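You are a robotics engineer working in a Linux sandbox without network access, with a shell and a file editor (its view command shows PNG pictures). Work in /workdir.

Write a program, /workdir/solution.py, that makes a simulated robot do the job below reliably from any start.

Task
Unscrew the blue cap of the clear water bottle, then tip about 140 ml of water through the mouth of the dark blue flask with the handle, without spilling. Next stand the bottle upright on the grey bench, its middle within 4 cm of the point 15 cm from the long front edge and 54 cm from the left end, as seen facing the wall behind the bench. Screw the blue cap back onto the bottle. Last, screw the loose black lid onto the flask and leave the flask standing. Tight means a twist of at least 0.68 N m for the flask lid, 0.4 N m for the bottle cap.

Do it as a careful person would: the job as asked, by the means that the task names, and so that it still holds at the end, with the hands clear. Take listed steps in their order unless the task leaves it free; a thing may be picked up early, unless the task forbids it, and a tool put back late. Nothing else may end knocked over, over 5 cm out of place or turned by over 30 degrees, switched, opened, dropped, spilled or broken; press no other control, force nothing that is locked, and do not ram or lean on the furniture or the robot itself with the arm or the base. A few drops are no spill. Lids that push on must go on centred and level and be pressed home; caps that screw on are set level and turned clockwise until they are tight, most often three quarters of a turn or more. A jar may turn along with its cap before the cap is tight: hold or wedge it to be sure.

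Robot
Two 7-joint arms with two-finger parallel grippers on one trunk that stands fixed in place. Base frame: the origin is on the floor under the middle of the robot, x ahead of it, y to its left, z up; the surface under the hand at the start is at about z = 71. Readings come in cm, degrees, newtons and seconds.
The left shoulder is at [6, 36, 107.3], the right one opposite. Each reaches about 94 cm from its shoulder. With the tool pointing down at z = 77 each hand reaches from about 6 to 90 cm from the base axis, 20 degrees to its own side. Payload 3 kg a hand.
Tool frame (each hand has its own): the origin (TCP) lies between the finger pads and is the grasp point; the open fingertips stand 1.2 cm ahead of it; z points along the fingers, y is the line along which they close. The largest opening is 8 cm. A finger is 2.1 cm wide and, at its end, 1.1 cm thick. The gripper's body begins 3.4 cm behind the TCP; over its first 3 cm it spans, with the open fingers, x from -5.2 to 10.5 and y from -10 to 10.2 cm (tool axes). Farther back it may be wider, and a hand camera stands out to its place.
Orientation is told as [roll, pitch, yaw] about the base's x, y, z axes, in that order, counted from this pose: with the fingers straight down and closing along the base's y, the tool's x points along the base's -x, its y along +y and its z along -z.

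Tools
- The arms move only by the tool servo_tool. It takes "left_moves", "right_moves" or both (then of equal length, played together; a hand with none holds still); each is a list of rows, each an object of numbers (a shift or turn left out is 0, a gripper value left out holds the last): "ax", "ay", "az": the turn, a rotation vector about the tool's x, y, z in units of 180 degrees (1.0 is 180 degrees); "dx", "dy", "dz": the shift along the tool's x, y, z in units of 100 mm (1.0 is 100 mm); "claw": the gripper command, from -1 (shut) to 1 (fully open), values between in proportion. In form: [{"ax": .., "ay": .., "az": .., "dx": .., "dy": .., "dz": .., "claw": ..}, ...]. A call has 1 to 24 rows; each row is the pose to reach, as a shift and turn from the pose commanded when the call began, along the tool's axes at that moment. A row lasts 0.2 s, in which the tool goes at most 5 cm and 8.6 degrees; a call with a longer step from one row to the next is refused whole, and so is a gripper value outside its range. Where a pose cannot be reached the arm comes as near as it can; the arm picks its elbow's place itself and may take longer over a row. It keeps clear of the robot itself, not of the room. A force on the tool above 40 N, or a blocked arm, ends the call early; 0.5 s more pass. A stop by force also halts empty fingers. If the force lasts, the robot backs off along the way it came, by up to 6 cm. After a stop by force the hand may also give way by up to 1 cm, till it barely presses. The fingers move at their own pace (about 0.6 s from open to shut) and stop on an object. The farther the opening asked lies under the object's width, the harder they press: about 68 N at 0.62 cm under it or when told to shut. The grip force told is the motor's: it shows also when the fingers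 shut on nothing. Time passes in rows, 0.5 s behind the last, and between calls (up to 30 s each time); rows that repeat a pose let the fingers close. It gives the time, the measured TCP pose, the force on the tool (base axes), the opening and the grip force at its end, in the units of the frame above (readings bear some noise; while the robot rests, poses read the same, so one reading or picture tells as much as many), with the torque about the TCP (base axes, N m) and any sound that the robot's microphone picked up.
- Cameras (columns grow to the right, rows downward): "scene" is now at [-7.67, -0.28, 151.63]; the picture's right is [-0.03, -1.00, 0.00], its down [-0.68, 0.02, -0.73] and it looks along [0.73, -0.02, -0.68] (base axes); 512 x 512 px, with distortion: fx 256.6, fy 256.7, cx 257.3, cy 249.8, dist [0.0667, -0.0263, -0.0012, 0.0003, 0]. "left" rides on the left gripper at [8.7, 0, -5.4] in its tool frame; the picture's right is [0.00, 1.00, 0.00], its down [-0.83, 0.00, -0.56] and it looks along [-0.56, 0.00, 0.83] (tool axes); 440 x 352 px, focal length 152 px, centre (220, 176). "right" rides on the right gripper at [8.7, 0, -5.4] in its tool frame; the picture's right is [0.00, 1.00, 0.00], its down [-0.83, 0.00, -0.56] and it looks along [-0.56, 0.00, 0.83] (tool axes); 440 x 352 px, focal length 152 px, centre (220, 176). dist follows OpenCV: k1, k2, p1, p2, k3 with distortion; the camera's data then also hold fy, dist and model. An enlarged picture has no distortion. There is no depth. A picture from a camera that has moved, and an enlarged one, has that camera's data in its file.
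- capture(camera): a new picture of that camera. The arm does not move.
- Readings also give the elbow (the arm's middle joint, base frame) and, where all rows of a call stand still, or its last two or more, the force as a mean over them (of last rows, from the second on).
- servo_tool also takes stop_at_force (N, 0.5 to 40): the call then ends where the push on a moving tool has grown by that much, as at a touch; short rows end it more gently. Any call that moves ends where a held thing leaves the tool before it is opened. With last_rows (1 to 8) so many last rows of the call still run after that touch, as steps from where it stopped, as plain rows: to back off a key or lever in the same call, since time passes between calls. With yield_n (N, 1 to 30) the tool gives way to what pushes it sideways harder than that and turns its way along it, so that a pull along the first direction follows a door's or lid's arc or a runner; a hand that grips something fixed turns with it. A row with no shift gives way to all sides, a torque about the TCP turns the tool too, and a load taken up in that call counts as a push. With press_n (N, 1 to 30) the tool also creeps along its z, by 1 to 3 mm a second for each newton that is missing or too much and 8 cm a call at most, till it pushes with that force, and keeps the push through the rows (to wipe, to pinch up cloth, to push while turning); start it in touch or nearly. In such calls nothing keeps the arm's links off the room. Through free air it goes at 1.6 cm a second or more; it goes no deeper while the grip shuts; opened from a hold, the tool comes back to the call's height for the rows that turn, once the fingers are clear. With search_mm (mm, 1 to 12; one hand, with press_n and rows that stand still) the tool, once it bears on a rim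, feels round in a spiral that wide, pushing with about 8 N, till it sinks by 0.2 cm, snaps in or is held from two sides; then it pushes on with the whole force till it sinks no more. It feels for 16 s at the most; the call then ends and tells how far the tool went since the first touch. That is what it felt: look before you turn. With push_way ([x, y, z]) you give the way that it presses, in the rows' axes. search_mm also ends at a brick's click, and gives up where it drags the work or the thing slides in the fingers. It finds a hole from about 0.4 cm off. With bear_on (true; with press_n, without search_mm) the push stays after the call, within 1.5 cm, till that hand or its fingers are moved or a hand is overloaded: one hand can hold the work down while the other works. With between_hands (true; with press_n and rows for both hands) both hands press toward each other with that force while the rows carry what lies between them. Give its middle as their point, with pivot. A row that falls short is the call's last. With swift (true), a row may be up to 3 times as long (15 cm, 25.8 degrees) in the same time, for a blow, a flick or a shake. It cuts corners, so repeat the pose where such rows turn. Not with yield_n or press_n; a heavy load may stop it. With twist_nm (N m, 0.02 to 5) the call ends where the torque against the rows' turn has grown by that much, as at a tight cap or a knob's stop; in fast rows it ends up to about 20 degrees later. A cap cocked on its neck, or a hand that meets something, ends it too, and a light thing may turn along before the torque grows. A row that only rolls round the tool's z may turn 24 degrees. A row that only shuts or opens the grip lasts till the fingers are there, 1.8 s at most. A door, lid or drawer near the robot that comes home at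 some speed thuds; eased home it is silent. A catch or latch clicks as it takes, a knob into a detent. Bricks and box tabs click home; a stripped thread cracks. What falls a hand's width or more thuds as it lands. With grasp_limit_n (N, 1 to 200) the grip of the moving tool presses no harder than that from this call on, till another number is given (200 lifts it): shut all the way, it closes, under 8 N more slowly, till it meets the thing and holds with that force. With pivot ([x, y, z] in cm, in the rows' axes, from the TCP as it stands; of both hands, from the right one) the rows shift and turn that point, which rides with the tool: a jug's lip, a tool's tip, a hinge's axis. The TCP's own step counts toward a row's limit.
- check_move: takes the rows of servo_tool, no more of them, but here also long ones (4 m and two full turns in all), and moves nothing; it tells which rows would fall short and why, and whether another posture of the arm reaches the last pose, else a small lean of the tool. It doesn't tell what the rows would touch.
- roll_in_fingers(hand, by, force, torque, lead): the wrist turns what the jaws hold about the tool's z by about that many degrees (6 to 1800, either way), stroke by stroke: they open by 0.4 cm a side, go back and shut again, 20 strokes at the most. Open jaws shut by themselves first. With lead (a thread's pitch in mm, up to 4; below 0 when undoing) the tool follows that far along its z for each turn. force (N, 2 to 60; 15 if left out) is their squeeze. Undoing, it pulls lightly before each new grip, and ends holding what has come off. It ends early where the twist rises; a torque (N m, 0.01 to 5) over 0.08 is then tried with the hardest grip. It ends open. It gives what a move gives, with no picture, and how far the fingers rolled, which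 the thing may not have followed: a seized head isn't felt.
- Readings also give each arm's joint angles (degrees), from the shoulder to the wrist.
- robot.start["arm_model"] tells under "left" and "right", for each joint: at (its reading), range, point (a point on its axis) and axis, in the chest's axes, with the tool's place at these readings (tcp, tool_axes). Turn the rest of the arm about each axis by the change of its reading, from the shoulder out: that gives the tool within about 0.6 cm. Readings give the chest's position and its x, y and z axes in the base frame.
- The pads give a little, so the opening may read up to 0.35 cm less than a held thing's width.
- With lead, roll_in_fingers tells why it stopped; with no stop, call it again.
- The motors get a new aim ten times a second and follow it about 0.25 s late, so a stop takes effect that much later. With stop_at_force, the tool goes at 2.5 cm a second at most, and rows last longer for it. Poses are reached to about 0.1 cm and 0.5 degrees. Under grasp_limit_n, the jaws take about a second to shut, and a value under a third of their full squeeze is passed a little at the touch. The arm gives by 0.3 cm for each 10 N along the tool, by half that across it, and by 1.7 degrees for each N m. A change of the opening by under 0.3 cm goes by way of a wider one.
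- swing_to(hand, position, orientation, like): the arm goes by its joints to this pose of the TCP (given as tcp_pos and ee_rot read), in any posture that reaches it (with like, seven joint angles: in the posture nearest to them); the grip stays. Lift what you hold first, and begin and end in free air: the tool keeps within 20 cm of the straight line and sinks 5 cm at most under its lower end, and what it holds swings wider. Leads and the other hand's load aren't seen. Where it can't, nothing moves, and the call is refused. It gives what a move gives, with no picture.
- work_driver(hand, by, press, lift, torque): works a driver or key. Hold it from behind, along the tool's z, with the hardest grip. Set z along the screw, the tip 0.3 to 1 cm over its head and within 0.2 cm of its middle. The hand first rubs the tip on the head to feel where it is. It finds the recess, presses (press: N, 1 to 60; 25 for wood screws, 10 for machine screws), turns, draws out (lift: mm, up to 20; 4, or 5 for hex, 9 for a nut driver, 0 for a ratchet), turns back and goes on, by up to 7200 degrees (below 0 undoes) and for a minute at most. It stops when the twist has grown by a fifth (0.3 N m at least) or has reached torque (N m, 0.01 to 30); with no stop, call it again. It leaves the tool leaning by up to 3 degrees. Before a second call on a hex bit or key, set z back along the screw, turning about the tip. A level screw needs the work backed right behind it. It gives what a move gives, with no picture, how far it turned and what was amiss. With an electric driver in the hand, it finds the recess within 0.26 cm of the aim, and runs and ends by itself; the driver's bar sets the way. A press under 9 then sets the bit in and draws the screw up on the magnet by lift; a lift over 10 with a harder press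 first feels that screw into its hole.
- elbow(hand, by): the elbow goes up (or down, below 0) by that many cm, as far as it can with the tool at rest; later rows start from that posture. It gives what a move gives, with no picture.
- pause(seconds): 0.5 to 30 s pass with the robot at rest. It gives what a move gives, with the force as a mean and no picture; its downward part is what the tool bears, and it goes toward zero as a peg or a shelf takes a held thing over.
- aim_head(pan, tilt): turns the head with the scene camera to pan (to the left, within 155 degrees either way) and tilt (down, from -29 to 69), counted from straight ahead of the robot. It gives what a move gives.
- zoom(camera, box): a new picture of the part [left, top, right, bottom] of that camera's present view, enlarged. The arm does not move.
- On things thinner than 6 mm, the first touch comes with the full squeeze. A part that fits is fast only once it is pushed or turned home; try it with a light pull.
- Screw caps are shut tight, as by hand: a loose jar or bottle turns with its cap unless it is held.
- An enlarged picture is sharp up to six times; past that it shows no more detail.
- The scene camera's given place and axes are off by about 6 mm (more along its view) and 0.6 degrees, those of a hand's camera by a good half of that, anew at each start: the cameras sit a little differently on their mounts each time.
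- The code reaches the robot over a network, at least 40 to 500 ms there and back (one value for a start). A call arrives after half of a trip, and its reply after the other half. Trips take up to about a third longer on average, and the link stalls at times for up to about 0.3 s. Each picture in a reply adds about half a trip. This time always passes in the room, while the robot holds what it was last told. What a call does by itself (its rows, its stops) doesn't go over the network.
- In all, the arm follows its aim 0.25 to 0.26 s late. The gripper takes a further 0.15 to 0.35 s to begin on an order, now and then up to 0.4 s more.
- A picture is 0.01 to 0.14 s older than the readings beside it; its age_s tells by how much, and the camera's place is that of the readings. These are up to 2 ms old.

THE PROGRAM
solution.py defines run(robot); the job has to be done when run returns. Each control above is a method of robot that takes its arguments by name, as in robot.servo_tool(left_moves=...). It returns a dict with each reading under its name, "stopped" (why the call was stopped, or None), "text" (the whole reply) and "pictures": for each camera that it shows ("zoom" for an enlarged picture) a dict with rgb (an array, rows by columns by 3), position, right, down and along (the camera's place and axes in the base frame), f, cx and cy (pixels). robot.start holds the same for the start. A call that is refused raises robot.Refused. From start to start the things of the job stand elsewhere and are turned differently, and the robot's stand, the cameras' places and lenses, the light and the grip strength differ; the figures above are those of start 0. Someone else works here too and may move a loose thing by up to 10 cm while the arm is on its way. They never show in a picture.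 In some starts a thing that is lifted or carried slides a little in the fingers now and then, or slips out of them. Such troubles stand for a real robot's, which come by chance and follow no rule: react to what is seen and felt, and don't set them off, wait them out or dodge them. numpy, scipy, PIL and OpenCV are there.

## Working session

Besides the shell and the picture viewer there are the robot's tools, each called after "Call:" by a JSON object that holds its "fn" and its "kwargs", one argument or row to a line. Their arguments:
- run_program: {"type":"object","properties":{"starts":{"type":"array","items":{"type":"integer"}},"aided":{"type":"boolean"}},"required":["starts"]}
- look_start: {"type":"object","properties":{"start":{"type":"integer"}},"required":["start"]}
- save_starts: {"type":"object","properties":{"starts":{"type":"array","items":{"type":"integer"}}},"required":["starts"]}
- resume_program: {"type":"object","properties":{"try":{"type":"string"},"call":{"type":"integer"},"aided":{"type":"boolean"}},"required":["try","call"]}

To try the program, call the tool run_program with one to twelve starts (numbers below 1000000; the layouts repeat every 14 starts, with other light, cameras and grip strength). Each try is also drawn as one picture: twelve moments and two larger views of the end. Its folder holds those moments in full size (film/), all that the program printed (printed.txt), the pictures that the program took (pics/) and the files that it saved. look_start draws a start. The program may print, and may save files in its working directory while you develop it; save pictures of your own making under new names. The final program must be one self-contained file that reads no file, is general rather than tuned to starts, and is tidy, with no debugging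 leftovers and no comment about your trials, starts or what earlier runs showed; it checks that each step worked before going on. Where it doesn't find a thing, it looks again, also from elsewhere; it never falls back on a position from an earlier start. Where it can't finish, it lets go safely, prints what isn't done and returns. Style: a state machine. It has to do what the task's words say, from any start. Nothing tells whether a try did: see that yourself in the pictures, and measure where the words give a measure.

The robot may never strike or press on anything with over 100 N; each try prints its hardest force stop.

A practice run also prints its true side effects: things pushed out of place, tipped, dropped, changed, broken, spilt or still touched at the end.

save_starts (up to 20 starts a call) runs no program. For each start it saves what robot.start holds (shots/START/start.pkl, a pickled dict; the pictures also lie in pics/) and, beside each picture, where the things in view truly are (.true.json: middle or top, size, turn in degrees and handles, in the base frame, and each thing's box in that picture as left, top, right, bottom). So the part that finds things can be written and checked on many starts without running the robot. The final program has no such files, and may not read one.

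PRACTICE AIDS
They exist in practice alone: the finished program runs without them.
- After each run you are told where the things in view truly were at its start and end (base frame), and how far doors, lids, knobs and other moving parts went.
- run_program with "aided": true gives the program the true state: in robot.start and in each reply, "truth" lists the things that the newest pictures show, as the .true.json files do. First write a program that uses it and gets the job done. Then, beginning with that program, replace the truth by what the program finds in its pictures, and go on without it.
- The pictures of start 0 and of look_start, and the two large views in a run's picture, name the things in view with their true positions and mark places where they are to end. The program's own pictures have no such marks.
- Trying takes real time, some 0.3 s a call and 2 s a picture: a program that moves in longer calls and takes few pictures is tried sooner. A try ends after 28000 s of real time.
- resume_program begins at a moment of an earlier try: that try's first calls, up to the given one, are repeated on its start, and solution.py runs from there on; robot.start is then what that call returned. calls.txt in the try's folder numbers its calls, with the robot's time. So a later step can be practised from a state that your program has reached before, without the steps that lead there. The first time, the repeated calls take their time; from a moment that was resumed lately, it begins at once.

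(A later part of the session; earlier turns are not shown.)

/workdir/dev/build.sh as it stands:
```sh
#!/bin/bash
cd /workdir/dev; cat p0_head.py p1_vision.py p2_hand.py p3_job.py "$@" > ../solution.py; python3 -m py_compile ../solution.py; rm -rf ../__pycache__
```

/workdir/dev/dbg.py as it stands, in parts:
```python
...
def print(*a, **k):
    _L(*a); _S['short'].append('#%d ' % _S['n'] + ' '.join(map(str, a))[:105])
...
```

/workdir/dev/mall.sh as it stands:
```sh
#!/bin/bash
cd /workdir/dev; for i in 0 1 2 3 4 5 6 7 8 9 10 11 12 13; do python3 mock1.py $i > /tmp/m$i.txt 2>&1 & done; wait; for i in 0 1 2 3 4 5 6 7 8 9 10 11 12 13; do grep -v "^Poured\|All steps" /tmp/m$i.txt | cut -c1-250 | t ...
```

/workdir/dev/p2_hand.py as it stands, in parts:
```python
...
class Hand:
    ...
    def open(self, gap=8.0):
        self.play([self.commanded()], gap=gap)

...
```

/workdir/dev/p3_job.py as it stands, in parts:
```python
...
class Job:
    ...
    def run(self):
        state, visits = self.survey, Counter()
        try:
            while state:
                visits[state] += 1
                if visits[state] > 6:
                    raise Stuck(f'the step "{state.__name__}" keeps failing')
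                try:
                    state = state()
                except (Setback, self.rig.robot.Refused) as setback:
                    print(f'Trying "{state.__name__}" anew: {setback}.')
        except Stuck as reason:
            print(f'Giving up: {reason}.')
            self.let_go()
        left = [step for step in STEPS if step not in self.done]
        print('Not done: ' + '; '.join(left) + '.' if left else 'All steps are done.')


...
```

Call:
{"fn": "run_program", "kwargs": {
  "starts": [0,1,5,7,10,19],
  "aided": true
}}

```text
start 0: the program ran to its end; ended at 93 s after 65 calls; force stops 0; side effects: none; picture: runs/029_start0/film.png
truly, at the start (base frame, cm): water bottle middle [65.5, 16.9, 82.5], turned 157.0 degrees; flask middle [52.1, 3.5, 79.5], turned 13.0 degrees; bench front top [60.0, -1.0, 71.0], turned -90.0 degrees; bottle cap middle [65.5, 16.9, 93.6], turned 157.0 degrees; flask lid middle [59.0, -22.9, 72.8], turned -90.0 degrees
truly, at the end (base frame, cm): water bottle middle [65.5, 16.9, 82.5], turned 157.0 degrees; flask middle [54.8, -7.1, 79.5], turned -31.0 degrees; bench front top [60.0, -1.0, 71.0], turned -90.0 degrees; bottle cap middle [65.5, 16.9, 93.6], turned 157.0 degrees; flask lid middle [59.0, -22.9, 72.8], turned -90.0 degrees; mobile phone middle [80.3, 15.0, 71.5], turned -20.0 degrees; right front corner flap middle [90.2, -6.8, 74.0], turned to 0.0 degrees (shut 0.0, open 90.0); marker cap middle [75.0, -33.9, 72.0], turned 179.0 degrees
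truly, parts that move: front wall turns from 0 (shut) to 90 (open) degrees: 0 at the start, 0 to 0 on the way, 0 at the end; left front corner flap turns from 0 (shut) to 90 (open) degrees: 3.6 at the start, 3.6 to 3.6 on the way, 3.6 at the end; right front corner flap turns from 0 (shut) to 90 (open) degrees: 0 at the start, 0 to 0 on the way, 0 at the end; left front corner flap turns from 0 (shut) to 90 (open) degrees: 3.6 at the start, 3.6 to 3.6 on the way, 3.6 at the end; left front corner flap turns from 0 (shut) to 90 (open) degrees: 1.1 at the start, 1.1 to 1.1 on the way, 1.1 at the end; right front corner flap tab turns from 0 (shut) to 60 (open) degrees: 0.1 at the start, 0.1 to 0.1 on the way, 0.1 at the end; front wall turns from 0 (shut) to 90 (open) degrees: 0 at the start, 0 to 0 on the way, 0 at the end; right front corner flap turns from 0 (shut) to 90 (open) degrees: 0 at the start, 0 to 0 on the way, 0 at the end
#41 Trying "move_flask" anew: the flask no longer hangs in the fingers.
#65 [2.5, 2.4, 'slid', -0.1, 2.4, 2.5, 2.5] [53.17 -5.95 88.1 ] -35.0
#65 Not done: unscrew the cap; pour the water; stand the bottle at its place; screw the cap back on; screw th
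sim 92 real 140

start 1: the program ran to its end; ended at 198 s after 110 calls; force stops 0; side effects: none; picture: runs/029_start1/film.png
truly, at the start (base frame, cm): water bottle middle [55.3, 15.5, 82.5], turned 36.0 degrees; flask middle [67.3, -3.5, 79.5], turned 5.0 degrees; bench front top [60.0, -1.0, 71.0], turned -90.0 degrees; bottle cap middle [55.3, 15.5, 93.6], turned 36.0 degrees
truly, at the end (base frame, cm): water bottle middle [55.3, 15.5, 82.5], turned 36.0 degrees; flask middle [55.2, -7.1, 79.5], turned -33.0 degrees; bench front top [60.0, -1.0, 71.0], turned -90.0 degrees; bottle cap middle [55.3, 15.5, 93.6], turned 36.0 degrees; flask lid middle [59.0, -22.9, 72.8], turned -90.0 degrees; mobile phone middle [80.3, 15.0, 71.5], turned -20.0 degrees; right front corner flap middle [90.2, -6.8, 74.0], turned to 0.0 degrees (shut 0.0, open 90.0); marker cap middle [75.0, -33.9, 72.0], turned 179.0 degrees
truly, parts that move: right front corner flap tab turns from 0 (shut) to 60 (open) degrees: 0.1 at the start, 0.1 to 0.1 on the way, 0.1 at the end; right front corner flap turns from 0 (shut) to 90 (open) degrees: 0 at the start, 0 to 0 on the way, 0 at the end; right front corner flap turns from 0 (shut) to 90 (open) degrees: 0 at the start, 0 to 0 on the way, 0 at the end; front wall turns from 0 (shut) to 90 (open) degrees: 0 at the start, 0 to 0 on the way, 0 at the end; front wall turns from 0 (shut) to 90 (open) degrees: 0 at the start, 0 to 0 on the way, 0 at the end; left front corner flap turns from 0 (shut) to 90 (open) degrees: 3.6 at the start, 3.6 to 3.6 on the way, 3.6 at the end; left front corner flap tab turns from 0 (shut) to 60 (open) degrees: -0 at the start, -0 to -0 on the way, -0 at the end; left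 front corner flap turns from 0 (shut) to 90 (open) degrees: 3.6 at the start, 3.6 to 3.6 on the way, 3.6 at the end
#50 Trying "move_flask" anew: the flask no longer hangs in the fingers.
#70 Trying "move_flask" anew: the flask no longer hangs in the fingers.
#86 Trying "move_flask" anew: the flask no longer hangs in the fingers.
#110 [2.3, 2.3, 'slid', 0.0, 2.3, 2.3, 0.1, 0.1, 2.3, 2.5, 2.6] [53.58 -5.99 88.18] -35.0
#110 Not done: unscrew the cap; pour the water; stand the bottle at its place; screw the cap back on; screw th
sim 197 real 292

start 5: the program ran to its end; ended at 92 s after 65 calls; force stops 0; side effects: none; picture: runs/029_start5/film.png
truly, at the start (base frame, cm): water bottle middle [66.4, 20.5, 82.5], turned -18.0 degrees; flask middle [77.6, 0.7, 79.5], turned -105.0 degrees; bench front top [75.0, 4.0, 71.0], turned -90.0 degrees; bottle cap middle [66.4, 20.5, 93.6], turned -18.0 degrees
truly, at the end (base frame, cm): water bottle middle [66.4, 20.5, 82.5], turned -18.0 degrees; flask middle [68.8, -2.7, 79.5], turned -99.0 degrees; bench front top [75.0, 4.0, 71.0], turned -90.0 degrees; bottle cap middle [66.4, 20.5, 93.6], turned -18.0 degrees; flask lid middle [74.0, -17.9, 72.8], turned -90.0 degrees; mobile phone middle [95.3, 20.0, 71.5], turned -20.0 degrees; right front corner flap middle [105.2, -1.8, 74.0], turned to 0.0 degrees (shut 0.0, open 90.0); marker cap middle [90.0, -28.9, 72.0], turned 179.0 degrees; front wall middle [105.0, 8.2, 74.0], turned to 0.0 degrees (shut 0.0, open 90.0)
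truly, parts that move: right front corner flap turns from 0 (shut) to 90 (open) degrees: 0 at the start, 0 to 0 on the way, 0 at the end; right front corner flap turns from 0 (shut) to 90 (open) degrees: 0 at the start, 0 to 0 on the way, 0 at the end; front wall turns from 0 (shut) to 90 (open) degrees: 0 at the start, 0 to 0 on the way, 0 at the end; right front corner flap tab turns from 0 (shut) to 60 (open) degrees: 0.1 at the start, 0.1 to 0.1 on the way, 0.1 at the end; front wall turns from 0 (shut) to 90 (open) degrees: 0 at the start, 0 to 0 on the way, 0 at the end; front wall turns from 0 (shut) to 90 (open) degrees: 0 at the start, 0 to 0 on the way, 0 at the end; left front corner flap tab turns from 0 (shut) to 60 (open) degrees: -0 at the start, -0 to -0 on the way, -0 at the end; left front corner flap turns from 0 (shut) to 90 (open) degrees: 3.6 at the start, 3.6 to 3.6 on the way, 3.6 at the end
#41 Trying "move_flask" anew: the flask no longer hangs in the fingers.
#65 [2.5, 2.4, 'slid', -0.1, 2.3, 2.2, 2.4] [69.1  -0.77 88.12] -95.0
#65 Not done: unscrew the cap; pour the water; stand the bottle at its place; screw the cap back on; screw th
sim 92 real 160

start 7: the program ran to its end; ended at 109 s after 67 calls; force stops 0; side effects: none; picture: runs/029_start7/film.png
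truly, at the start (base frame, cm): water bottle middle [68.3, 20.7, 82.5], turned 140.0 degrees; flask middle [74.4, 4.3, 79.5], turned -21.0 degrees; bench front top [75.0, 4.0, 71.0], turned -90.0 degrees; bottle cap middle [68.3, 20.7, 93.6], turned 140.0 degrees; flask lid middle [74.0, -17.9, 72.8], turned -90.0 degrees
truly, at the end (base frame, cm): water bottle middle [68.3, 20.7, 82.5], turned 140.0 degrees; flask middle [70.2, -1.8, 79.5], turned -32.0 degrees; bench front top [75.0, 4.0, 71.0], turned -90.0 degrees; bottle cap middle [68.3, 20.7, 93.6], turned 140.0 degrees; flask lid middle [74.0, -17.9, 72.8], turned -90.0 degrees; mobile phone middle [95.3, 20.0, 71.5], turned -20.0 degrees; right front corner flap middle [105.2, -1.8, 74.0], turned to 0.0 degrees (shut 0.0, open 90.0); marker cap middle [90.0, -28.9, 72.0], turned 179.0 degrees
truly, parts that move: front wall turns from 0 (shut) to 90 (open) degrees: 0 at the start, 0 to 0 on the way, 0 at the end; front wall turns from 0 (shut) to 90 (open) degrees: 0 at the start, 0 to 0 on the way, 0 at the end; right front corner flap turns from 0 (shut) to 90 (open) degrees: 0 at the start, 0 to 0 on the way, 0 at the end; left front corner flap tab turns from 0 (shut) to 60 (open) degrees: -0 at the start, -0 to -0 on the way, -0 at the end; front wall turns from 0 (shut) to 90 (open) degrees: 0 at the start, 0 to 0 on the way, 0 at the end; right front corner flap turns from 0 (shut) to 90 (open) degrees: 0 at the start, 0 to 0 on the way, 0 at the end; right front corner flap turns from 0 (shut) to 90 (open) degrees: 0 at the start, 0 to 0 on the way, 0 at the end; left front corner flap turns from 0 (shut) to 90 (open) degrees: 3.6 at the start, 3.6 to 3.6 on the way, 3.6 at the end
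#45 Trying "move_flask" anew: the flask no longer hangs in the fingers.
#67 [2.4, 2.2, 'slid', -2.7, 2.5, 2.4] [68.44 -0.65 88.07] -35.0
#67 Not done: unscrew the cap; pour the water; stand the bottle at its place; screw the cap back on; screw th
sim 108 real 162

start 10: the program ran to its end; ended at 111 s after 75 calls; force stops 0; side effects: none; picture: runs/029_start10/film.png
truly, at the start (base frame, cm): water bottle middle [63.7, 18.1, 82.5], turned -18.0 degrees; flask middle [70.6, 1.2, 79.5], turned -173.0 degrees; bench front top [60.0, 4.0, 71.0], turned -90.0 degrees; bottle cap middle [63.7, 18.1, 93.6], turned -18.0 degrees; flask lid middle [59.0, -17.9, 72.8], turned -90.0 degrees
truly, at the end (base frame, cm): water bottle middle [63.7, 18.1, 82.5], turned -18.0 degrees; flask middle [52.6, -3.1, 79.5], turned -95.0 degrees; bench front top [60.0, 4.0, 71.0], turned -90.0 degrees; bottle cap middle [63.7, 18.1, 93.6], turned -18.0 degrees; flask lid middle [59.0, -17.9, 72.8], turned -90.0 degrees; right front corner flap tab middle [88.6, -0.3, 74.0], turned to 0.1 degrees (shut 0.0, open 60.0); mobile phone middle [80.3, 20.0, 71.5], turned -20.0 degrees
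truly, parts that move: right front corner flap turns from 0 (shut) to 90 (open) degrees: 0 at the start, 0 to 0 on the way, 0 at the end; right front corner flap tab turns from 0 (shut) to 60 (open) degrees: 0.1 at the start, 0.1 to 0.1 on the way, 0.1 at the end; right front corner flap turns from 0 (shut) to 90 (open) degrees: 0 at the start, 0 to 0 on the way, 0 at the end; right front corner flap turns from 0 (shut) to 90 (open) degrees: 0 at the start, 0 to 0 on the way, 0 at the end; front wall turns from 0 (shut) to 90 (open) degrees: 0 at the start, 0 to 0 on the way, 0 at the end; front wall turns from 0 (shut) to 90 (open) degrees: 0 at the start, 0 to 0 on the way, 0 at the end; left front corner flap tab turns from 0 (shut) to 60 (open) degrees: -0 at the start, -0 to -0 on the way, -0 at the end; left front corner flap turns from 0 (shut) to 90 (open) degrees: 3.6 at the start, 3.6 to 3.6 on the way, 3.6 at the end
#41 Trying "move_flask" anew: the flask no longer hangs in the fingers.
#75 [2.5, 2.2, 'slid', -3.2, 2.4, 2.4, 2.4, 2.3, 2.4, 2.6, 2.5, 2.4] [52.83 -1.04 88.07] -95.0
#75 Not done: unscrew the cap; pour the water; stand the bottle at its place; screw the cap back on; screw th
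sim 110 real 178

start 19: the program ran to its end; ended at 103 s after 67 calls; force stops 0; side effects: none; picture: runs/029_start19/film.png
truly, at the start (base frame, cm): water bottle middle [66.4, 20.5, 82.5], turned -18.0 degrees; flask middle [77.6, 0.7, 79.5], turned -105.0 degrees; bench front top [75.0, 4.0, 71.0], turned -90.0 degrees; bottle cap middle [66.4, 20.5, 93.6], turned -18.0 degrees
truly, at the end (base frame, cm): water bottle middle [66.4, 20.5, 82.5], turned -18.0 degrees; flask middle [68.0, -3.4, 79.5], turned -97.0 degrees; bench front top [75.0, 4.0, 71.0], turned -90.0 degrees; bottle cap middle [66.4, 20.5, 93.6], turned -18.0 degrees; flask lid middle [74.0, -17.9, 72.8], turned -90.0 degrees; mobile phone middle [95.3, 20.0, 71.5], turned -20.0 degrees; marker cap middle [90.0, -28.9, 72.0], turned 179.0 degrees
truly, parts that move: right front corner flap turns from 0 (shut) to 90 (open) degrees: 0 at the start, 0 to 0 on the way, 0 at the end; right front corner flap turns from 0 (shut) to 90 (open) degrees: 0 at the start, 0 to 0 on the way, 0 at the end; front wall turns from 0 (shut) to 90 (open) degrees: 0 at the start, 0 to 0 on the way, 0 at the end; right front corner flap tab turns from 0 (shut) to 60 (open) degrees: 0.1 at the start, 0.1 to 0.1 on the way, 0.1 at the end; front wall turns from 0 (shut) to 90 (open) degrees: 0 at the start, 0 to 0 on the way, 0 at the end; front wall turns from 0 (shut) to 90 (open) degrees: 0 at the start, 0 to 0 on the way, 0 at the end; left front corner flap tab turns from 0 (shut) to 60 (open) degrees: -0 at the start, -0 to -0 on the way, -0 at the end; left front corner flap turns from 0 (shut) to 90 (open) degrees: 3.6 at the start, 3.6 to 3.6 on the way, 3.6 at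 the end
#41 Trying "move_flask" anew: the flask no longer hangs in the fingers.
#67 [2.5, 2.4, 'slid', 0.0, 2.6, 2.3, 2.2, 2.2] [68.16 -1.37 88.18] -95.0
#67 Not done: unscrew the cap; pour the water; stand the bottle at its place; screw the cap back on; screw th
sim 102 real 159
```

```bash
cd /workdir; awk '$1>=58 && $1<=110' runs/029_start1/log.txt | grep "carry_flask\|see flask\|gras\|free_right R1" | cut -c1-135
```

```text
   60 z25 see flask [60.82,-4.79,88.15] s1.00 a0.0 yaw -12.0 tilt 0 ERR [0.17,-0.03,0.15]
   62 z26 see flask [60.84,-4.79,88.12] s1.00 a0.0 yaw -12.0 tilt 0 ERR [0.19,-0.02,0.12]
64 t113 move_flask>reach_down R1 gras=40.0 [60.79,-4.79,87.22] y10 l0.1 F[0.13,0.12,-0.07] T-0.01 g6.57/35 
65 t115 move_flask>carry_flask R3  [60.78,-4.81,88.02] y10 l0.0 F[0.2,-0.1,-2.8] T-0.05 g6.57/35 
66 t117 move_flask>carry_flask R0 seco=1.5 [60.78,-4.81,88.02] y10 l0.0 F[-0.07,-0.13,-2.26] T0.00 g6.57/35 
67 t119 move_flask>carry_flask R4  [58.42,-5.21,88.06] y2 l0.1 F[-0.8,-0.2,-2.2] T-0.03 g6.57/35 
68 t121 move_flask>carry_flask R0 seco=1.5 [58.43,-5.22,88.05] y2 l0.1 F[0.03,-0.2,-2.34] T0.02 g6.57/35 
69 t122 move_flask>carry_flask R4  [56.08,-5.62,88.15] y-6 l0.3 F[0.8,-0.6,-0.3] T0.03 g6.56/34 
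70 t125 move_flask>carry_flask R0 seco=1.5 [56.07,-5.61,88.15] y-6 l0.2 F[0.45,-0.08,-0.1] T-0.01 g6.56/34 
71 t126 move_flask>free_right R1  [56.07,-5.61,88.15] y-6 l0.2 F[0.08,0.02,0.19] T0.02 g7.99/0 
   74 z27 see flask [57.14,-5.40,88.17] s1.00 a0.0 yaw -25.0 tilt 0 ERR [0.15,-0.08,0.17]
   80 z31 see flask [57.10,-5.39,88.16] s1.00 a0.0 yaw -25.0 tilt 0 ERR [0.10,-0.07,0.16]
   82 z32 see flask [57.13,-5.39,88.14] s1.00 a0.0 yaw -25.0 tilt 0 ERR [0.14,-0.08,0.14]
84 t151 move_flask>reach_down R1 gras=40.0 [57.13,-5.40,87.19] y1 l0.0 F[0.03,0.0,-0.1] T-0.02 g6.52/36 
85 t153 move_flask>carry_flask R3  [57.16,-5.39,87.98] y1 l0.1 F[-0.2,0.4,-0.8] T-0.01 g6.52/31 
86 t155 move_flask>carry_flask R0 seco=1.5 [57.16,-5.39,87.98] y1 l0.1 F[-0.13,-0.01,-0.11] T-0.03 g6.52/31 
87 t157 move_flask>free_right R1  [57.16,-5.39,87.98] y1 l0.1 F[-0.02,-0.16,-0.11] T0.02 g8.00/0 
   90 z33 see flask [57.13,-5.39,88.20] s1.00 a0.0 yaw -25.0 tilt 0 ERR [0.14,-0.08,0.20]
   96 z37 see flask [57.09,-5.38,88.17] s1.00 a0.0 yaw -25.0 tilt 0 ERR [0.09,-0.07,0.17]
   98 z38 see flask [57.11,-5.38,88.11] s1.00 a0.0 yaw -25.0 tilt 0 ERR [0.12,-0.07,0.11]
100 t181 move_flask>reach_down R1 gras=40.0 [57.13,-5.38,87.26] y1 l0.4 F[-0.16,-0.02,0.01] T0.00 g6.48/34 
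101 t182 move_flask>carry_flask R3  [57.10,-5.39,88.05] y1 l0.1 F[-0.6,-0.7,-1.8] T0.02 g6.48/34 
102 t184 move_flask>carry_flask R0 seco=1.5 [57.10,-5.38,88.03] y1 l0.2 F[0.09,0.06,-2.33] T-0.02 g6.48/35 
103 t186 move_flask>carry_flask R3  [55.43,-5.72,88.12] y-3 l0.2 F[0.0,-0.5,-2.3] T-0.01 g6.48/35 
104 t188 move_flask>carry_flask R0 seco=1.5 [55.44,-5.73,88.10] y-3 l0.2 F[0.05,-0.08,-2.47] T-0.01 g6.48/35 
105 t190 move_flask>carry_flask R3  [53.76,-6.08,88.08] y-7 l0.2 F[-0.1,-0.9,-2.2] T0.02 g6.48/35 
106 t192 move_flask>carry_flask R0 seco=1.5 [53.76,-6.08,88.11] y-7 l0.2 F[-0.03,0.0,-2.61] T-0.05 g6.48/35 
107 t194 move_flask>carry_flask R8 stop=4 [53.71,-6.03,87.27] y-7 l0.1 F[0.2,-0.2,-1.6] T0.01 g6.48/35 STOP7 
108 t195 move_flask>free_right R1  [53.71,-6.02,87.28] y-7 l0.2 F[-0.22,-0.16,-0.51] T-0.01 g8.00/0 
   110 z39 see flask [53.58,-5.99,88.18] s1.00 a0.0 yaw -33.0 tilt 0 ERR [0.15,-0.04,0.18]
```

```bash
cd /workdir/dev; sed -i 's/if visits\[state\] > 6:/if visits[state] > 8:/' p3_job.py; ./mall.sh | cut -c1-100 | grep -c " end \|MOCK"; for p in p0_head p1_vision p2_hand p3_job; do cp $p.py ${p}_v6.txt; done; ./build.sh; cp ../solution.py final_v6.txt; cd ..; grep -n -i "development\|_S\[\|open(.*\.\(txt\|pkl\|json\|png\)\|truth\|pickle" solution.py; wc -l solution.py; awk 'length>120' solution.py | wc -l; md5sum solution.py
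```

```text
14
1478 solution.py
0
8c4059a1a54f6d42a057ca1332150430  solution.py
```

Call:
{"fn": "run_program", "kwargs": {
  "starts": [600,601,602,603,604,605,606,607,608,609,610,611]
}}

```text
start 600: the program ran to its end; ended at 572 s after 250 calls; force stops 0; side effects: none; picture: runs/030_start600/film.png
truly, at the start (base frame, cm): water bottle middle [54.4, 20.8, 82.5], turned -161.0 degrees; flask middle [61.2, 0.5, 79.5], turned 99.0 degrees; bench front top [55.0, 4.0, 71.0], turned -90.0 degrees; bottle cap middle [54.4, 20.8, 93.6], turned -161.0 degrees; flask lid middle [54.0, -17.9, 72.8], turned -90.0 degrees; right front corner flap middle [85.2, -1.8, 74.0], turned to 0.0 degrees (shut 0.0, open 90.0); marker cap middle [70.1, -28.9, 72.0], turned 179.0 degrees
truly, at the end (base frame, cm): water bottle middle [56.8, 19.7, 82.5], turned -161.0 degrees; flask middle [49.8, -2.0, 79.5], turned -35.0 degrees; bench front top [55.0, 4.0, 71.0], turned -90.0 degrees; bottle cap middle [56.8, 19.7, 93.7], turned -66.0 degrees; flask lid middle [48.1, -0.8, 89.9], turned -63.0 degrees
truly, parts that move: right front corner flap turns from 0 (shut) to 90 (open) degrees: 0 at the start, 0 to 0 on the way, 0 at the end; right front corner flap tab turns from 0 (shut) to 60 (open) degrees: 0.1 at the start, 0.1 to 0.1 on the way, 0.1 at the end; right front corner flap turns from 0 (shut) to 90 (open) degrees: 0 at the start, 0 to 0 on the way, 0 at the end; right front corner flap turns from 0 (shut) to 90 (open) degrees: 0 at the start, 0 to 0 on the way, 0 at the end; front wall turns from 0 (shut) to 90 (open) degrees: 0 at the start, 0 to 0 on the way, 0 at the end; front wall turns from 0 (shut) to 90 (open)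 degrees: 0 at the start, 0 to 0 on the way, 0 at the end; left front corner flap turns from 0 (shut) to 90 (open) degrees: 3.6 at the start, 3.6 to 3.6 on the way, 3.6 at the end; right side wall front tab turns from 0 (shut) to 60 (open) degrees: 0.1 at the start, 0.1 to 0.1 on the way, 0.1 at the end
Poured about 134 ml.
All steps are done.

start 601: the program ran to its end; ended at 716 s after 349 calls; force stops 0; side effects: none; picture: runs/030_start601/film.png
truly, at the start (base frame, cm): water bottle middle [53.0, 21.6, 82.5], turned -119.0 degrees; flask middle [51.9, -4.7, 79.5], turned 14.0 degrees; bench front top [60.0, 4.0, 71.0], turned -90.0 degrees; bottle cap middle [53.0, 21.6, 93.6], turned -119.0 degrees; flask lid middle [59.0, -17.9, 72.8], turned -90.0 degrees
truly, at the end (base frame, cm): water bottle middle [61.3, 18.9, 82.5], turned -116.0 degrees; flask middle [55.7, -2.2, 79.5], turned -42.0 degrees; bench front top [60.0, 4.0, 71.0], turned -90.0 degrees; bottle cap middle [61.3, 18.9, 93.7], turned -1.0 degrees; flask lid middle [54.1, -0.7, 89.9], turned -72.0 degrees
truly, parts that move: right front corner flap turns from 0 (shut) to 90 (open) degrees: 0 at the start, 0 to 0 on the way, 0 at the end; right front corner flap tab turns from 0 (shut) to 60 (open) degrees: 0.1 at the start, 0.1 to 0.1 on the way, 0.1 at the end; right front corner flap turns from 0 (shut) to 90 (open) degrees: 0 at the start, 0 to 0 on the way, 0 at the end; right front corner flap turns from 0 (shut) to 90 (open) degrees: 0 at the start, 0 to 0 on the way, 0 at the end; front wall turns from 0 (shut) to 90 (open) degrees: 0 at the start, 0 to 0 on the way, 0 at the end; front wall turns from 0 (shut) to 90 (open) degrees: 0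 at the start, 0 to 0 on the way, 0 at the end; left front corner flap tab turns from 0 (shut) to 60 (open) degrees: -0 at the start, -0 to -0 on the way, -0 at the end; right side wall front tab turns from 0 (shut) to 60 (open) degrees: 0.1 at the start, 0.1 to 0.1 on the way, 0.1 at the end
Trying "park_cap" anew: stopped in row 1 (right hand): the held thing left the tool; the commanded pose is now the measured one.
The cap has left the hand.
Poured about 140 ml.
All steps are done.

start 602: the program ran to its end; ended at 569 s after 256 calls; force stops 0; side effects: none; picture: runs/030_start602/film.png
truly, at the start (base frame, cm): water bottle middle [65.5, 16.9, 82.5], turned 157.0 degrees; flask middle [52.1, 3.5, 79.5], turned 13.0 degrees; bench front top [60.0, -1.0, 71.0], turned -90.0 degrees; bottle cap middle [65.5, 16.9, 93.6], turned 157.0 degrees; flask lid middle [59.0, -22.9, 72.8], turned -90.0 degrees
truly, at the end (base frame, cm): water bottle middle [61.4, 14.8, 82.5], turned 154.0 degrees; flask middle [54.0, -7.3, 79.5], turned -39.0 degrees; bench front top [60.0, -1.0, 71.0], turned -90.0 degrees; bottle cap middle [61.4, 14.8, 93.7], turned -114.0 degrees; flask lid middle [52.4, -5.9, 89.9], turned -64.0 degrees
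truly, parts that move: front wall turns from 0 (shut) to 90 (open) degrees: 0 at the start, 0 to 0 on the way, 0 at the end; left front corner flap turns from 0 (shut) to 90 (open) degrees: 3.6 at the start, 3.6 to 3.6 on the way, 3.6 at the end; right front corner flap turns from 0 (shut) to 90 (open) degrees: 0 at the start, 0 to 0 on the way, 0 at the end; left front corner flap tab turns from 0 (shut) to 60 (open) degrees: -0 at the start, -0 to -0 on the way, 0 at the end; left front corner flap turns from 0 (shut) to 90 (open) degrees: 3.6 at the start, 3.6 to 3.6 on the way, 3.6 at the end; left front corner flap turns from 0 (shut) to 90 (open) degrees: 1.1 at the start, 1.1 to 1.1 on the way, 1.1 at the end; left side wall turns from 0 (shut) to 90 (open) degrees: 2.5 at the start, 2.5 to 2.5 on the way, 2.5 at the end; left side wall turns from 0 (shut) to 90 (open) degrees: 2.2 at the start, 2.2 to 2.2 on the way, 2.2 at the end
Poured about 145 ml.
All steps are done.

start 603: the program ran to its end; ended at 479 s after 247 calls; force stops 0; side effects: none; picture: runs/030_start603/film.png
truly, at the start (base frame, cm): water bottle middle [55.3, 15.5, 82.5], turned 36.0 degrees; flask middle [67.3, -3.5, 79.5], turned 5.0 degrees; bench front top [60.0, -1.0, 71.0], turned -90.0 degrees; bottle cap middle [55.3, 15.5, 93.6], turned 36.0 degrees
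truly, at the end (base frame, cm): water bottle middle [62.1, 15.0, 82.5], turned 35.0 degrees; flask middle [55.3, -7.2, 79.5], turned -39.0 degrees; bench front top [60.0, -1.0, 71.0], turned -90.0 degrees; bottle cap middle [62.1, 15.0, 93.7], turned 122.0 degrees; flask lid middle [53.7, -5.8, 89.9], turned -62.0 degrees
truly, parts that move: right front corner flap tab turns from 0 (shut) to 60 (open) degrees: 0.1 at the start, 0.1 to 0.1 on the way, 0.1 at the end; right front corner flap turns from 0 (shut) to 90 (open) degrees: 0 at the start, 0 to 0 on the way, 0 at the end; right front corner flap turns from 0 (shut) to 90 (open) degrees: 0 at the start, 0 to 0 on the way, 0 at the end; front wall turns from 0 (shut) to 90 (open) degrees: 0 at the start, 0 to 0 on the way, 0 at the end; front wall turns from 0 (shut) to 90 (open) degrees: 0 at the start, 0 to 0 on the way, 0 at the end; left front corner flap turns from 0 (shut) to 90 (open) degrees: 3.6 at the start, 3.6 to 3.6 on the way, 3.6 at the end; left front corner flap tab turns from 0 (shut) to 60 (open) degrees: -0 at the start, -0 to -0 on the way, -0 at the end; left front corner flap turns from 0 (shut) to 90 (open) degrees: 3.6 at the start, 3.6 to 3.6 on the way, 3.6 at the end
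Poured about 139 ml.
All steps are done.

start 604: the program ran to its end; ended at 483 s after 236 calls; force stops 0; side effects: none; picture: runs/030_start604/film.png
truly, at the start (base frame, cm): water bottle middle [51.4, 18.8, 82.5], turned 151.0 degrees; flask middle [49.7, 0.2, 79.5], turned 164.0 degrees; bench front top [55.0, 4.0, 71.0], turned -90.0 degrees; bottle cap middle [51.4, 18.8, 93.6], turned 151.0 degrees; flask lid middle [54.0, -17.9, 72.8], turned -90.0 degrees
truly, at the end (base frame, cm): water bottle middle [56.2, 19.6, 82.5], turned 155.0 degrees; flask middle [47.4, -3.1, 79.5], turned -100.0 degrees; bench front top [55.0, 4.0, 71.0], turned -90.0 degrees; bottle cap middle [56.2, 19.6, 93.7], turned -115.0 degrees; flask lid middle [47.7, -1.0, 89.9], turned -59.0 degrees
truly, parts that move: right front corner flap turns from 0 (shut) to 90 (open) degrees: 0 at the start, 0 to 0 on the way, 0 at the end; front wall turns from 0 (shut) to 90 (open) degrees: 0 at the start, 0 to 0 on the way, 0 at the end; left front corner flap turns from 0 (shut) to 90 (open) degrees: 3.6 at the start, 3.6 to 3.6 on the way, 3.6 at the end; right front corner flap tab turns from 0 (shut) to 60 (open) degrees: 0.1 at the start, 0.1 to 0.1 on the way, 0.1 at the end; right front corner flap turns from 0 (shut) to 90 (open) degrees: 0 at the start, 0 to 0 on the way, 0 at the end; right front corner flap turns from 0 (shut) to 90 (open) degrees: 0 at the start, 0 to 0 on the way, 0 at the end; front wall turns from 0 (shut) to 90 (open) degrees: 0 at the start, 0 to 0 on the way, 0 at the end; front wall turns from 0 (shut) to 90 (open) degrees: 0 at the start, 0 to 0 on the way, 0 at the end
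Poured about 140 ml.
All steps are done.

start 605: the program ran to its end; ended at 544 s after 243 calls; force stops 0; side effects: none; picture: runs/030_start605/film.png
truly, at the start (base frame, cm): water bottle middle [61.1, 18.4, 82.5], turned 27.0 degrees; flask middle [49.3, 3.0, 79.5], turned -83.0 degrees; bench front top [55.0, 4.0, 71.0], turned -90.0 degrees; bottle cap middle [61.1, 18.4, 93.6], turned 27.0 degrees
truly, at the end (base frame, cm): water bottle middle [56.5, 20.6, 82.5], turned 35.0 degrees; flask middle [48.2, -2.4, 79.5], turned -87.0 degrees; bench front top [55.0, 4.0, 71.0], turned -90.0 degrees; bottle cap middle [56.5, 20.6, 93.7], turned 129.0 degrees; flask lid middle [48.1, -0.3, 89.9], turned -59.0 degrees
truly, parts that move: front wall turns from 0 (shut) to 90 (open) degrees: 0 at the start, 0 to 0 on the way, 0 at the end; right front corner flap turns from 0 (shut) to 90 (open) degrees: 0 at the start, 0 to 0 on the way, 0 at the end; left front corner flap turns from 0 (shut) to 90 (open) degrees: 3.6 at the start, 3.6 to 3.6 on the way, 3.6 at the end; left side wall turns from 0 (shut) to 90 (open) degrees: 2.5 at the start, 2.5 to 2.5 on the way, 2.5 at the end; left front corner flap turns from 0 (shut) to 90 (open) degrees: 3.6 at the start, 3.6 to 3.6 on the way, 3.6 at the end; front wall turns from 0 (shut) to 90 (open) degrees: 0 at the start, 0 to 0 on the way, 0 at the end; left side wall turns from 0 (shut) to 90 (open) degrees: 2.2 at the start, 2.2 to 2.2 on the way, 2.2 at the end; left side wall turns from 0 (shut) to 90 (open) degrees: 2.5 at the start, 2.5 to 2.5 on the way, 2.5 at the end
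Poured about 133 ml.
All steps are done.

start 606: the program ran to its end; ended at 493 s after 240 calls; force stops 0; side effects: none; picture: runs/030_start606/film.png
truly, at the start (base frame, cm): water bottle middle [49.1, 24.4, 82.5], turned -83.0 degrees; flask middle [49.8, 5.6, 79.5], turned 140.0 degrees; bench front top [50.0, 9.0, 71.0], turned -90.0 degrees; bottle cap middle [49.1, 24.4, 93.6], turned -83.0 degrees
truly, at the end (base frame, cm): water bottle middle [52.1, 25.6, 82.5], turned -86.0 degrees; flask middle [43.5, 3.0, 79.5], turned -96.0 degrees; bench front top [50.0, 9.0, 71.0], turned -90.0 degrees; bottle cap middle [52.1, 25.6, 93.7], turned 14.0 degrees; flask lid middle [43.7, 5.1, 89.9], turned -61.0 degrees
truly, parts that move: right front corner flap turns from 0 (shut) to 90 (open) degrees: 0 at the start, 0 to 0 on the way, 0 at the end; front wall turns from 0 (shut) to 90 (open) degrees: 0 at the start, 0 to 0 on the way, 0 at the end; right front corner flap turns from 0 (shut) to 90 (open) degrees: 0 at the start, 0 to 0 on the way, 0 at the end; right front corner flap turns from 0 (shut) to 90 (open) degrees: 0 at the start, 0 to 0 on the way, 0 at the end; front wall turns from 0 (shut) to 90 (open) degrees: 0 at the start, 0 to 0 on the way, 0 at the end; front wall turns from 0 (shut) to 90 (open) degrees: 0 at the start, 0 to 0 on the way, 0 at the end; left front corner flap tab turns from 0 (shut) to 60 (open) degrees: -0 at the start, -0 to -0 on the way, -0 at the end; left front corner flap turns from 0 (shut) to 90 (open) degrees: 3.6 at the start, 3.6 to 3.6 on the way, 3.6 at the end
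Poured about 131 ml.
All steps are done.

start 607: the program ran to its end; ended at 549 s after 278 calls; force stops 0; side effects: none; picture: runs/030_start607/film.png
truly, at the start (base frame, cm): water bottle middle [66.4, 20.5, 82.5], turned -18.0 degrees; flask middle [77.6, 0.7, 79.5], turned -105.0 degrees; bench front top [75.0, 4.0, 71.0], turned -90.0 degrees; bottle cap middle [66.4, 20.5, 93.6], turned -18.0 degrees
truly, at the end (base frame, cm): water bottle middle [74.9, 18.9, 82.5], turned -24.0 degrees; flask middle [67.5, -2.6, 79.5], turned -107.0 degrees; bench front top [75.0, 4.0, 71.0], turned -90.0 degrees; bottle cap middle [74.9, 18.9, 93.7], turned 61.0 degrees; flask lid middle [68.1, -0.6, 89.9], turned -75.0 degrees
truly, parts that move: right front corner flap tab turns from 0 (shut) to 60 (open) degrees: 0.1 at the start, 0.1 to 0.1 on the way, 0.1 at the end; right front corner flap turns from 0 (shut) to 90 (open) degrees: 0 at the start, 0 to 0 on the way, 0 at the end; right front corner flap turns from 0 (shut) to 90 (open) degrees: 0 at the start, 0 to 0 on the way, 0 at the end; front wall turns from 0 (shut) to 90 (open) degrees: 0 at the start, 0 to 0 on the way, 0 at the end; front wall turns from 0 (shut) to 90 (open) degrees: 0 at the start, 0 to 0 on the way, 0 at the end; left front corner flap turns from 0 (shut) to 90 (open) degrees: 3.6 at the start, 3.6 to 3.6 on the way, 3.6 at the end; left front corner flap tab turns from 0 (shut) to 60 (open) degrees: -0 at the start, -0 to -0 on the way, 0 at the end; left front corner flap turns from 0 (shut) to 90 (open) degrees: 3.6 at the start, 3.6 to 3.6 on the way, 3.6 at the end
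Poured about 137 ml.
All steps are done.

start 608: the program ran to its end; ended at 581 s after 244 calls; force stops 1, the hardest at 40 N; side effects: none; picture: runs/030_start608/film.png
truly, at the start (base frame, cm): water bottle middle [60.1, 20.2, 82.5], turned 142.0 degrees; flask middle [61.9, -1.8, 79.5], turned 117.0 degrees; bench front top [55.0, 4.0, 71.0], turned -90.0 degrees; bottle cap middle [60.1, 20.2, 93.6], turned 142.0 degrees; flask lid middle [54.0, -17.9, 72.8], turned -90.0 degrees; marker cap middle [70.0, -28.9, 72.0], turned 179.0 degrees
truly, at the end (base frame, cm): water bottle middle [57.1, 20.4, 82.5], turned 142.0 degrees; flask middle [48.9, -2.7, 79.5], turned -91.0 degrees; bench front top [55.0, 4.0, 71.0], turned -90.0 degrees; bottle cap middle [57.1, 20.4, 93.7], turned -121.0 degrees; flask lid middle [48.9, -0.6, 89.9], turned -60.0 degrees
truly, parts that move: right front corner flap tab turns from 0 (shut) to 60 (open) degrees: 0.1 at the start, 0.1 to 0.1 on the way, 0.1 at the end; right front corner flap turns from 0 (shut) to 90 (open) degrees: 0 at the start, 0 to 0 on the way, 0 at the end; right front corner flap turns from 0 (shut) to 90 (open) degrees: 0 at the start, 0 to 0 on the way, 0 at the end; front wall turns from 0 (shut) to 90 (open) degrees: 0 at the start, 0 to 0 on the way, 0 at the end; front wall turns from 0 (shut) to 90 (open) degrees: 0 at the start, 0 to 0 on the way, 0 at the end; right side wall turns from 0 (shut) to 90 (open) degrees: 0 at the start, 0 to 0 on the way, 0 at the end; left front corner flap turns from 0 (shut) to 90 (open) degrees: 3.6 at the start, 3.6 to 3.6 on the way, 3.6 at the end; right side wall front tab turns from 0 (shut) to 60 (open) degrees: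 0.1 at the start, 0.1 to 0.1 on the way, 0.1 at the end
Poured about 139 ml.
All steps are done.

start 609: the program ran to its end; ended at 565 s after 268 calls; force stops 0; side effects: none; picture: runs/030_start609/film.png
truly, at the start (base frame, cm): water bottle middle [68.3, 20.7, 82.5], turned 140.0 degrees; flask middle [74.4, 4.4, 79.5], turned -21.0 degrees; bench front top [75.0, 4.0, 71.0], turned -90.0 degrees; bottle cap middle [68.3, 20.7, 93.6], turned 140.0 degrees; flask lid middle [74.0, -17.9, 72.8], turned -90.0 degrees
truly, at the end (base frame, cm): water bottle middle [75.2, 18.8, 82.5], turned 140.0 degrees; flask middle [70.2, -2.3, 79.5], turned -35.0 degrees; bench front top [75.0, 4.0, 71.0], turned -90.0 degrees; bottle cap middle [75.2, 18.8, 93.7], turned -94.0 degrees; flask lid middle [68.5, -1.0, 89.9], turned -62.0 degrees
truly, parts that move: front wall turns from 0 (shut) to 90 (open) degrees: 0 at the start, 0 to 0 on the way, 0 at the end; front wall turns from 0 (shut) to 90 (open) degrees: 0 at the start, 0 to 0 on the way, 0 at the end; right front corner flap turns from 0 (shut) to 90 (open) degrees: 0 at the start, 0 to 0 on the way, 0 at the end; left front corner flap tab turns from 0 (shut) to 60 (open) degrees: -0 at the start, -0 to -0 on the way, 0 at the end; front wall turns from 0 (shut) to 90 (open) degrees: 0 at the start, 0 to 0 on the way, 0 at the end; right front corner flap tab turns from 0 (shut) to 60 (open) degrees: 0.1 at the start, 0.1 to 0.1 on the way, 0.1 at the end; right front corner flap turns from 0 (shut) to 90 (open) degrees: 0 at the start, 0 to 0 on the way, 0 at the end; right front corner flap turns from 0 (shut) to 90 (open) degrees: 0 at the start, 0 to 0 on the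 way, 0 at the end
Poured about 152 ml.
All steps are done.

start 610: the program ran to its end; ended at 555 s after 244 calls; force stops 0; side effects: none; picture: runs/030_start610/film.png
truly, at the start (base frame, cm): water bottle middle [54.2, 25.0, 82.5], turned 8.0 degrees; flask middle [58.6, 10.1, 79.5], turned -170.0 degrees; bench front top [60.0, 9.0, 71.0], turned -90.0 degrees; bottle cap middle [54.2, 25.0, 93.6], turned 8.0 degrees
truly, at the end (base frame, cm): water bottle middle [61.1, 24.4, 82.5], turned 4.0 degrees; flask middle [53.9, 2.2, 79.5], turned -94.0 degrees; bench front top [60.0, 9.0, 71.0], turned -90.0 degrees; bottle cap middle [61.1, 24.4, 93.7], turned 44.0 degrees; flask lid middle [54.0, 4.3, 89.9], turned -63.0 degrees
truly, parts that move: right front corner flap turns from 0 (shut) to 90 (open) degrees: 0 at the start, 0 to 0 on the way, 0 at the end; front wall turns from 0 (shut) to 90 (open) degrees: 0 at the start, 0 to 0 on the way, 0 at the end; front wall turns from 0 (shut) to 90 (open) degrees: 0 at the start, 0 to 0 on the way, 0 at the end; front wall turns from 0 (shut) to 90 (open) degrees: 0 at the start, 0 to 0 on the way, 0 at the end; left front corner flap tab turns from 0 (shut) to 60 (open) degrees: -0 at the start, -0 to -0 on the way, 0 at the end; left front corner flap turns from 0 (shut) to 90 (open) degrees: 3.6 at the start, 3.6 to 3.6 on the way, 3.6 at the end; left front corner flap turns from 0 (shut) to 90 (open) degrees: 1.1 at the start, 1.1 to 1.1 on the way, 1.1 at the end; left front corner flap turns from 0 (shut) to 90 (open) degrees: 3.6 at the start, 3.6 to 3.6 on the way, 3.6 at the end
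Poured about 138 ml.
All steps are done.

start 611: the program ran to its end; ended at 481 s after 252 calls; force stops 0; side effects: none; picture: runs/030_start611/film.png
truly, at the start (base frame, cm): water bottle middle [46.9, 24.2, 82.5], turned -91.0 degrees; flask middle [66.4, 10.4, 79.5], turned 69.0 degrees; bench front top [55.0, 9.0, 71.0], turned -90.0 degrees; bottle cap middle [46.9, 24.2, 93.6], turned -91.0 degrees; flask lid middle [54.0, -12.9, 72.8], turned -90.0 degrees
truly, at the end (base frame, cm): water bottle middle [56.2, 24.0, 82.5], turned -85.0 degrees; flask middle [50.2, 2.8, 79.5], turned -36.0 degrees; bench front top [55.0, 9.0, 71.0], turned -90.0 degrees; bottle cap middle [56.2, 24.0, 93.7], turned 3.0 degrees; flask lid middle [48.5, 4.1, 89.9], turned -61.0 degrees
truly, parts that move: right front corner flap turns from 0 (shut) to 90 (open) degrees: 0 at the start, 0 to 0 on the way, 0 at the end; right front corner flap tab turns from 0 (shut) to 60 (open) degrees: 0.1 at the start, 0.1 to 0.1 on the way, 0.1 at the end; right front corner flap turns from 0 (shut) to 90 (open) degrees: 0 at the start, 0 to 0 on the way, 0 at the end; right front corner flap turns from 0 (shut) to 90 (open) degrees: 0 at the start, 0 to 0 on the way, 0 at the end; front wall turns from 0 (shut) to 90 (open) degrees: 0 at the start, 0 to 0 on the way, 0 at the end; front wall turns from 0 (shut) to 90 (open) degrees: 0 at the start, 0 to 0 on the way, 0 at the end; left front corner flap turns from 0 (shut) to 90 (open) degrees: 3.6 at the start, 3.6 to 3.6 on the way, 3.6 at the end; right side wall turns from 0 (shut) to 90 (open) degrees: 0 at the start, 0 to 0 on the way, 0 at the end
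Trying "move_flask" anew: the flask no longer hangs in the fingers.
Poured about 140 ml.
All steps are done.
```

```bash
cd /workdir; ls runs/030_start608 | tr '\n' ' '; echo; sed -n '150,153p' runs/030_start608/calls.txt | cut -c1-260; grep -n -i "limit\|passed\|blocked" runs/030_start608/calls.txt | grep -v grasp_limit | cut -c1-300 | head; grep -n -i "stop" runs/030_start608/calls.txt | grep -v stop_at | cut -c1-200 | head
```

```text
calls.txt film film.png pics printed.txt solution.py 
150 391.1 s servo_tool
151 392.5 s servo_tool
152 394.1 s servo_tool
153 396.0 s servo_tool
```

```bash
cd /workdir; head -3 runs/030_start608/calls.txt; python3 - <<'E'
import re
def load(f):
    L=[l.split() for l in open(f) if re.match(r'\d+ [\d.]+ s',l)]
    return [(int(l[0]),float(l[1]),l[3][0]) for l in L]
a=load('runs/030_start608/calls.txt')
print(' '.join('%d:%s%.1f'%(n,k,t-a[i-1][1]) for i,(n,t,k) in enumerate(a) if n>=135))
E
awk '$1>=128' runs/026_start510/log.txt | grep "screw_down\|set_on" | grep -v " R1  \[" | cut -c1-150 | head -40
```

```text
1 2.4 s servo_tool
2 4.9 s servo_tool
3 6.5 s aim_head
135:s1.8 136:s1.7 137:s2.1 138:z0.5 139:s4.4 140:z0.5 141:s3.0 142:s1.6 143:s2.7 144:s2.8 145:z0.5 146:s2.1 147:s2.8 148:z0.5 149:s1.9 150:s2.9 151:s1.4 152:s1.6 153:s1.9 154:s4.6 155:s2.0 156:s1.7 157:s3.0 158:s1.8 159:s2.1 160:s2.6 161:s1.2 162:s1.2 163:s1.2 164:s1.3 165:s1.2 166:s1.2 167:s1.1 168:s1.7 169:s1.7 170:z0.5 171:s1.9 172:s1.8 173:s2.4 174:s4.0 175:s2.8 176:s2.1 177:s4.4 178:z0.5 179:z0.8 180:s2.0 181:z0.5 182:s4.3 183:s3.8 184:z0.5 185:s3.0 186:z0.4 187:s3.6 188:z0.5 189:s3.5 190:z0.5 191:s3.7 192:s1.8 193:s1.5 194:z0.6 195:s1.9 196:s2.4 197:z0.5 198:s1.7 199:s1.7 200:s2.3 201:z0.5 202:s4.5 203:z0.6 204:s3.4 205:s2.2 206:s2.4 207:s2.3 208:z0.5 209:s2.7 210:s2.7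 211:z0.5 212:s2.7 213:s2.6 214:s1.6 215:s1.9 216:s1.5 217:s2.2 218:s4.8 219:s2.0 220:s1.6 221:s2.8 222:s1.6 223:s2.1 224:s4.4 225:s1.2 226:s1.3 227:s2.0 228:s1.2 229:s1.2 230:s1.3 231:s2.3 232:s1.9 233:z0.5 234:s2.3 235:s1.7 236:s2.4 237:s3.0 238:s2.6 239:s3.2 240:s2.9 241:z0.5 242:s3.1 243:z0.5 244:s3.9
140 t343 set_cap>set_on R8  [64.03,-9.45,96.87] y114 l0.3 F[0.2,-1.0,-0.4] T0.02 g3.09/56 
141 t345 set_cap>set_on R9  [56.68,20.09,96.50] y138 l0.4 F[0.4,-0.1,-1.1] T0.00 g3.09/56 
143 t347 set_cap>set_on R3  [56.70,20.32,96.82] y138 l0.2 F[-0.2,-0.4,-0.4] T0.02 g3.09/55 
144 t349 set_cap>set_on R8 stop=4 [56.71,20.30,95.78] y138 l0.8 F[0.6,0.8,0.4] T0.00 g3.09/56 
146 t350 set_cap>set_on R3  [56.70,20.30,95.78] y138 l0.2 F[0.4,-0.2,-0.5] T-0.02 g3.09/55 
147 t352 set_cap>set_on R13 stop=4 [56.74,20.13,94.77] y138 l0.2 F[-0.4,-1.5,1.8] T0.02 g3.09/55 STOP9 
151 t360 screw_cap>screw_down R18 pres=6 twis=0.2 [56.97,20.00,94.44] y-42 l0.8 F[2.8,-1.8,4.3] T-0.03 g3.11/68 
157 t370 screw_cap>screw_down R18 pres=6 twis=0.2 [56.91,20.12,94.21] y65 l0.4 F[-0.4,0.3,0.3] T-0.25 g3.11/68 STOP9 
165 t377 screw_cap>screw_down R4  [56.85,20.21,101.08] y54 l0.4 F[-0.2,-0.2,-0.4] T-0.02 g4.63/0 
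202 t432 set_lid>set_on R7  [53.73,-17.69,92.93] y110 l0.0 F[-0.2,0.1,-0.7] T-0.01 g6.78/58 
203 t433 set_lid>set_on R6  [48.78,-0.74,92.62] y130 l0.2 F[0.9,0.3,0.2] T0.00 g6.78/58 
205 t436 set_lid>set_on R3  [48.80,-0.77,92.62] y129 l0.3 F[-0.2,0.4,-1.3] T0.01 g6.78/57 
206 t437 set_lid>set_on R7 stop=4 [48.90,-0.83,91.71] y130 l0.4 F[0.4,-0.3,-0.5] T-0.01 g6.78/57 
208 t440 set_lid>set_on R3  [48.85,-0.78,91.73] y129 l0.2 F[-1.0,-0.4,-0.4] T0.02 g6.78/58 
209 t442 set_lid>set_on R13 stop=4 [48.72,-0.64,90.54] y130 l0.3 F[-0.5,-0.3,-0.6] T0.02 g6.77/57 STOP10
214 t452 screw_lid>screw_down R18 pres=6 twis=0.2 [48.77,-0.75,90.24] y-50 l0.3 F[1.1,-0.6,3.8] T0.06 g6.84/68 
220 t464 screw_lid>screw_down R18 pres=6 twis=0.2 [48.82,-0.69,90.07] y-31 l0.4 F[0.1,-1.0,-0.7] T-0.43 g6.79/68 STOP18
228 t472 screw_lid>screw_down R4  [48.82,-0.68,96.94] y-46 l0.3 F[-0.4,-0.1,-0.8] T-0.03 g8.01/0 
```

```bash
cd /workdir; cat > solution.py <<'E'
def run(robot):
    for l in robot.start['text'].split('\n'):
        if not any(k in l for k in ('chest', 'joint', 'elbow', 'head pan')):
            print(l[:260])
E
```

```text
(no output)
```

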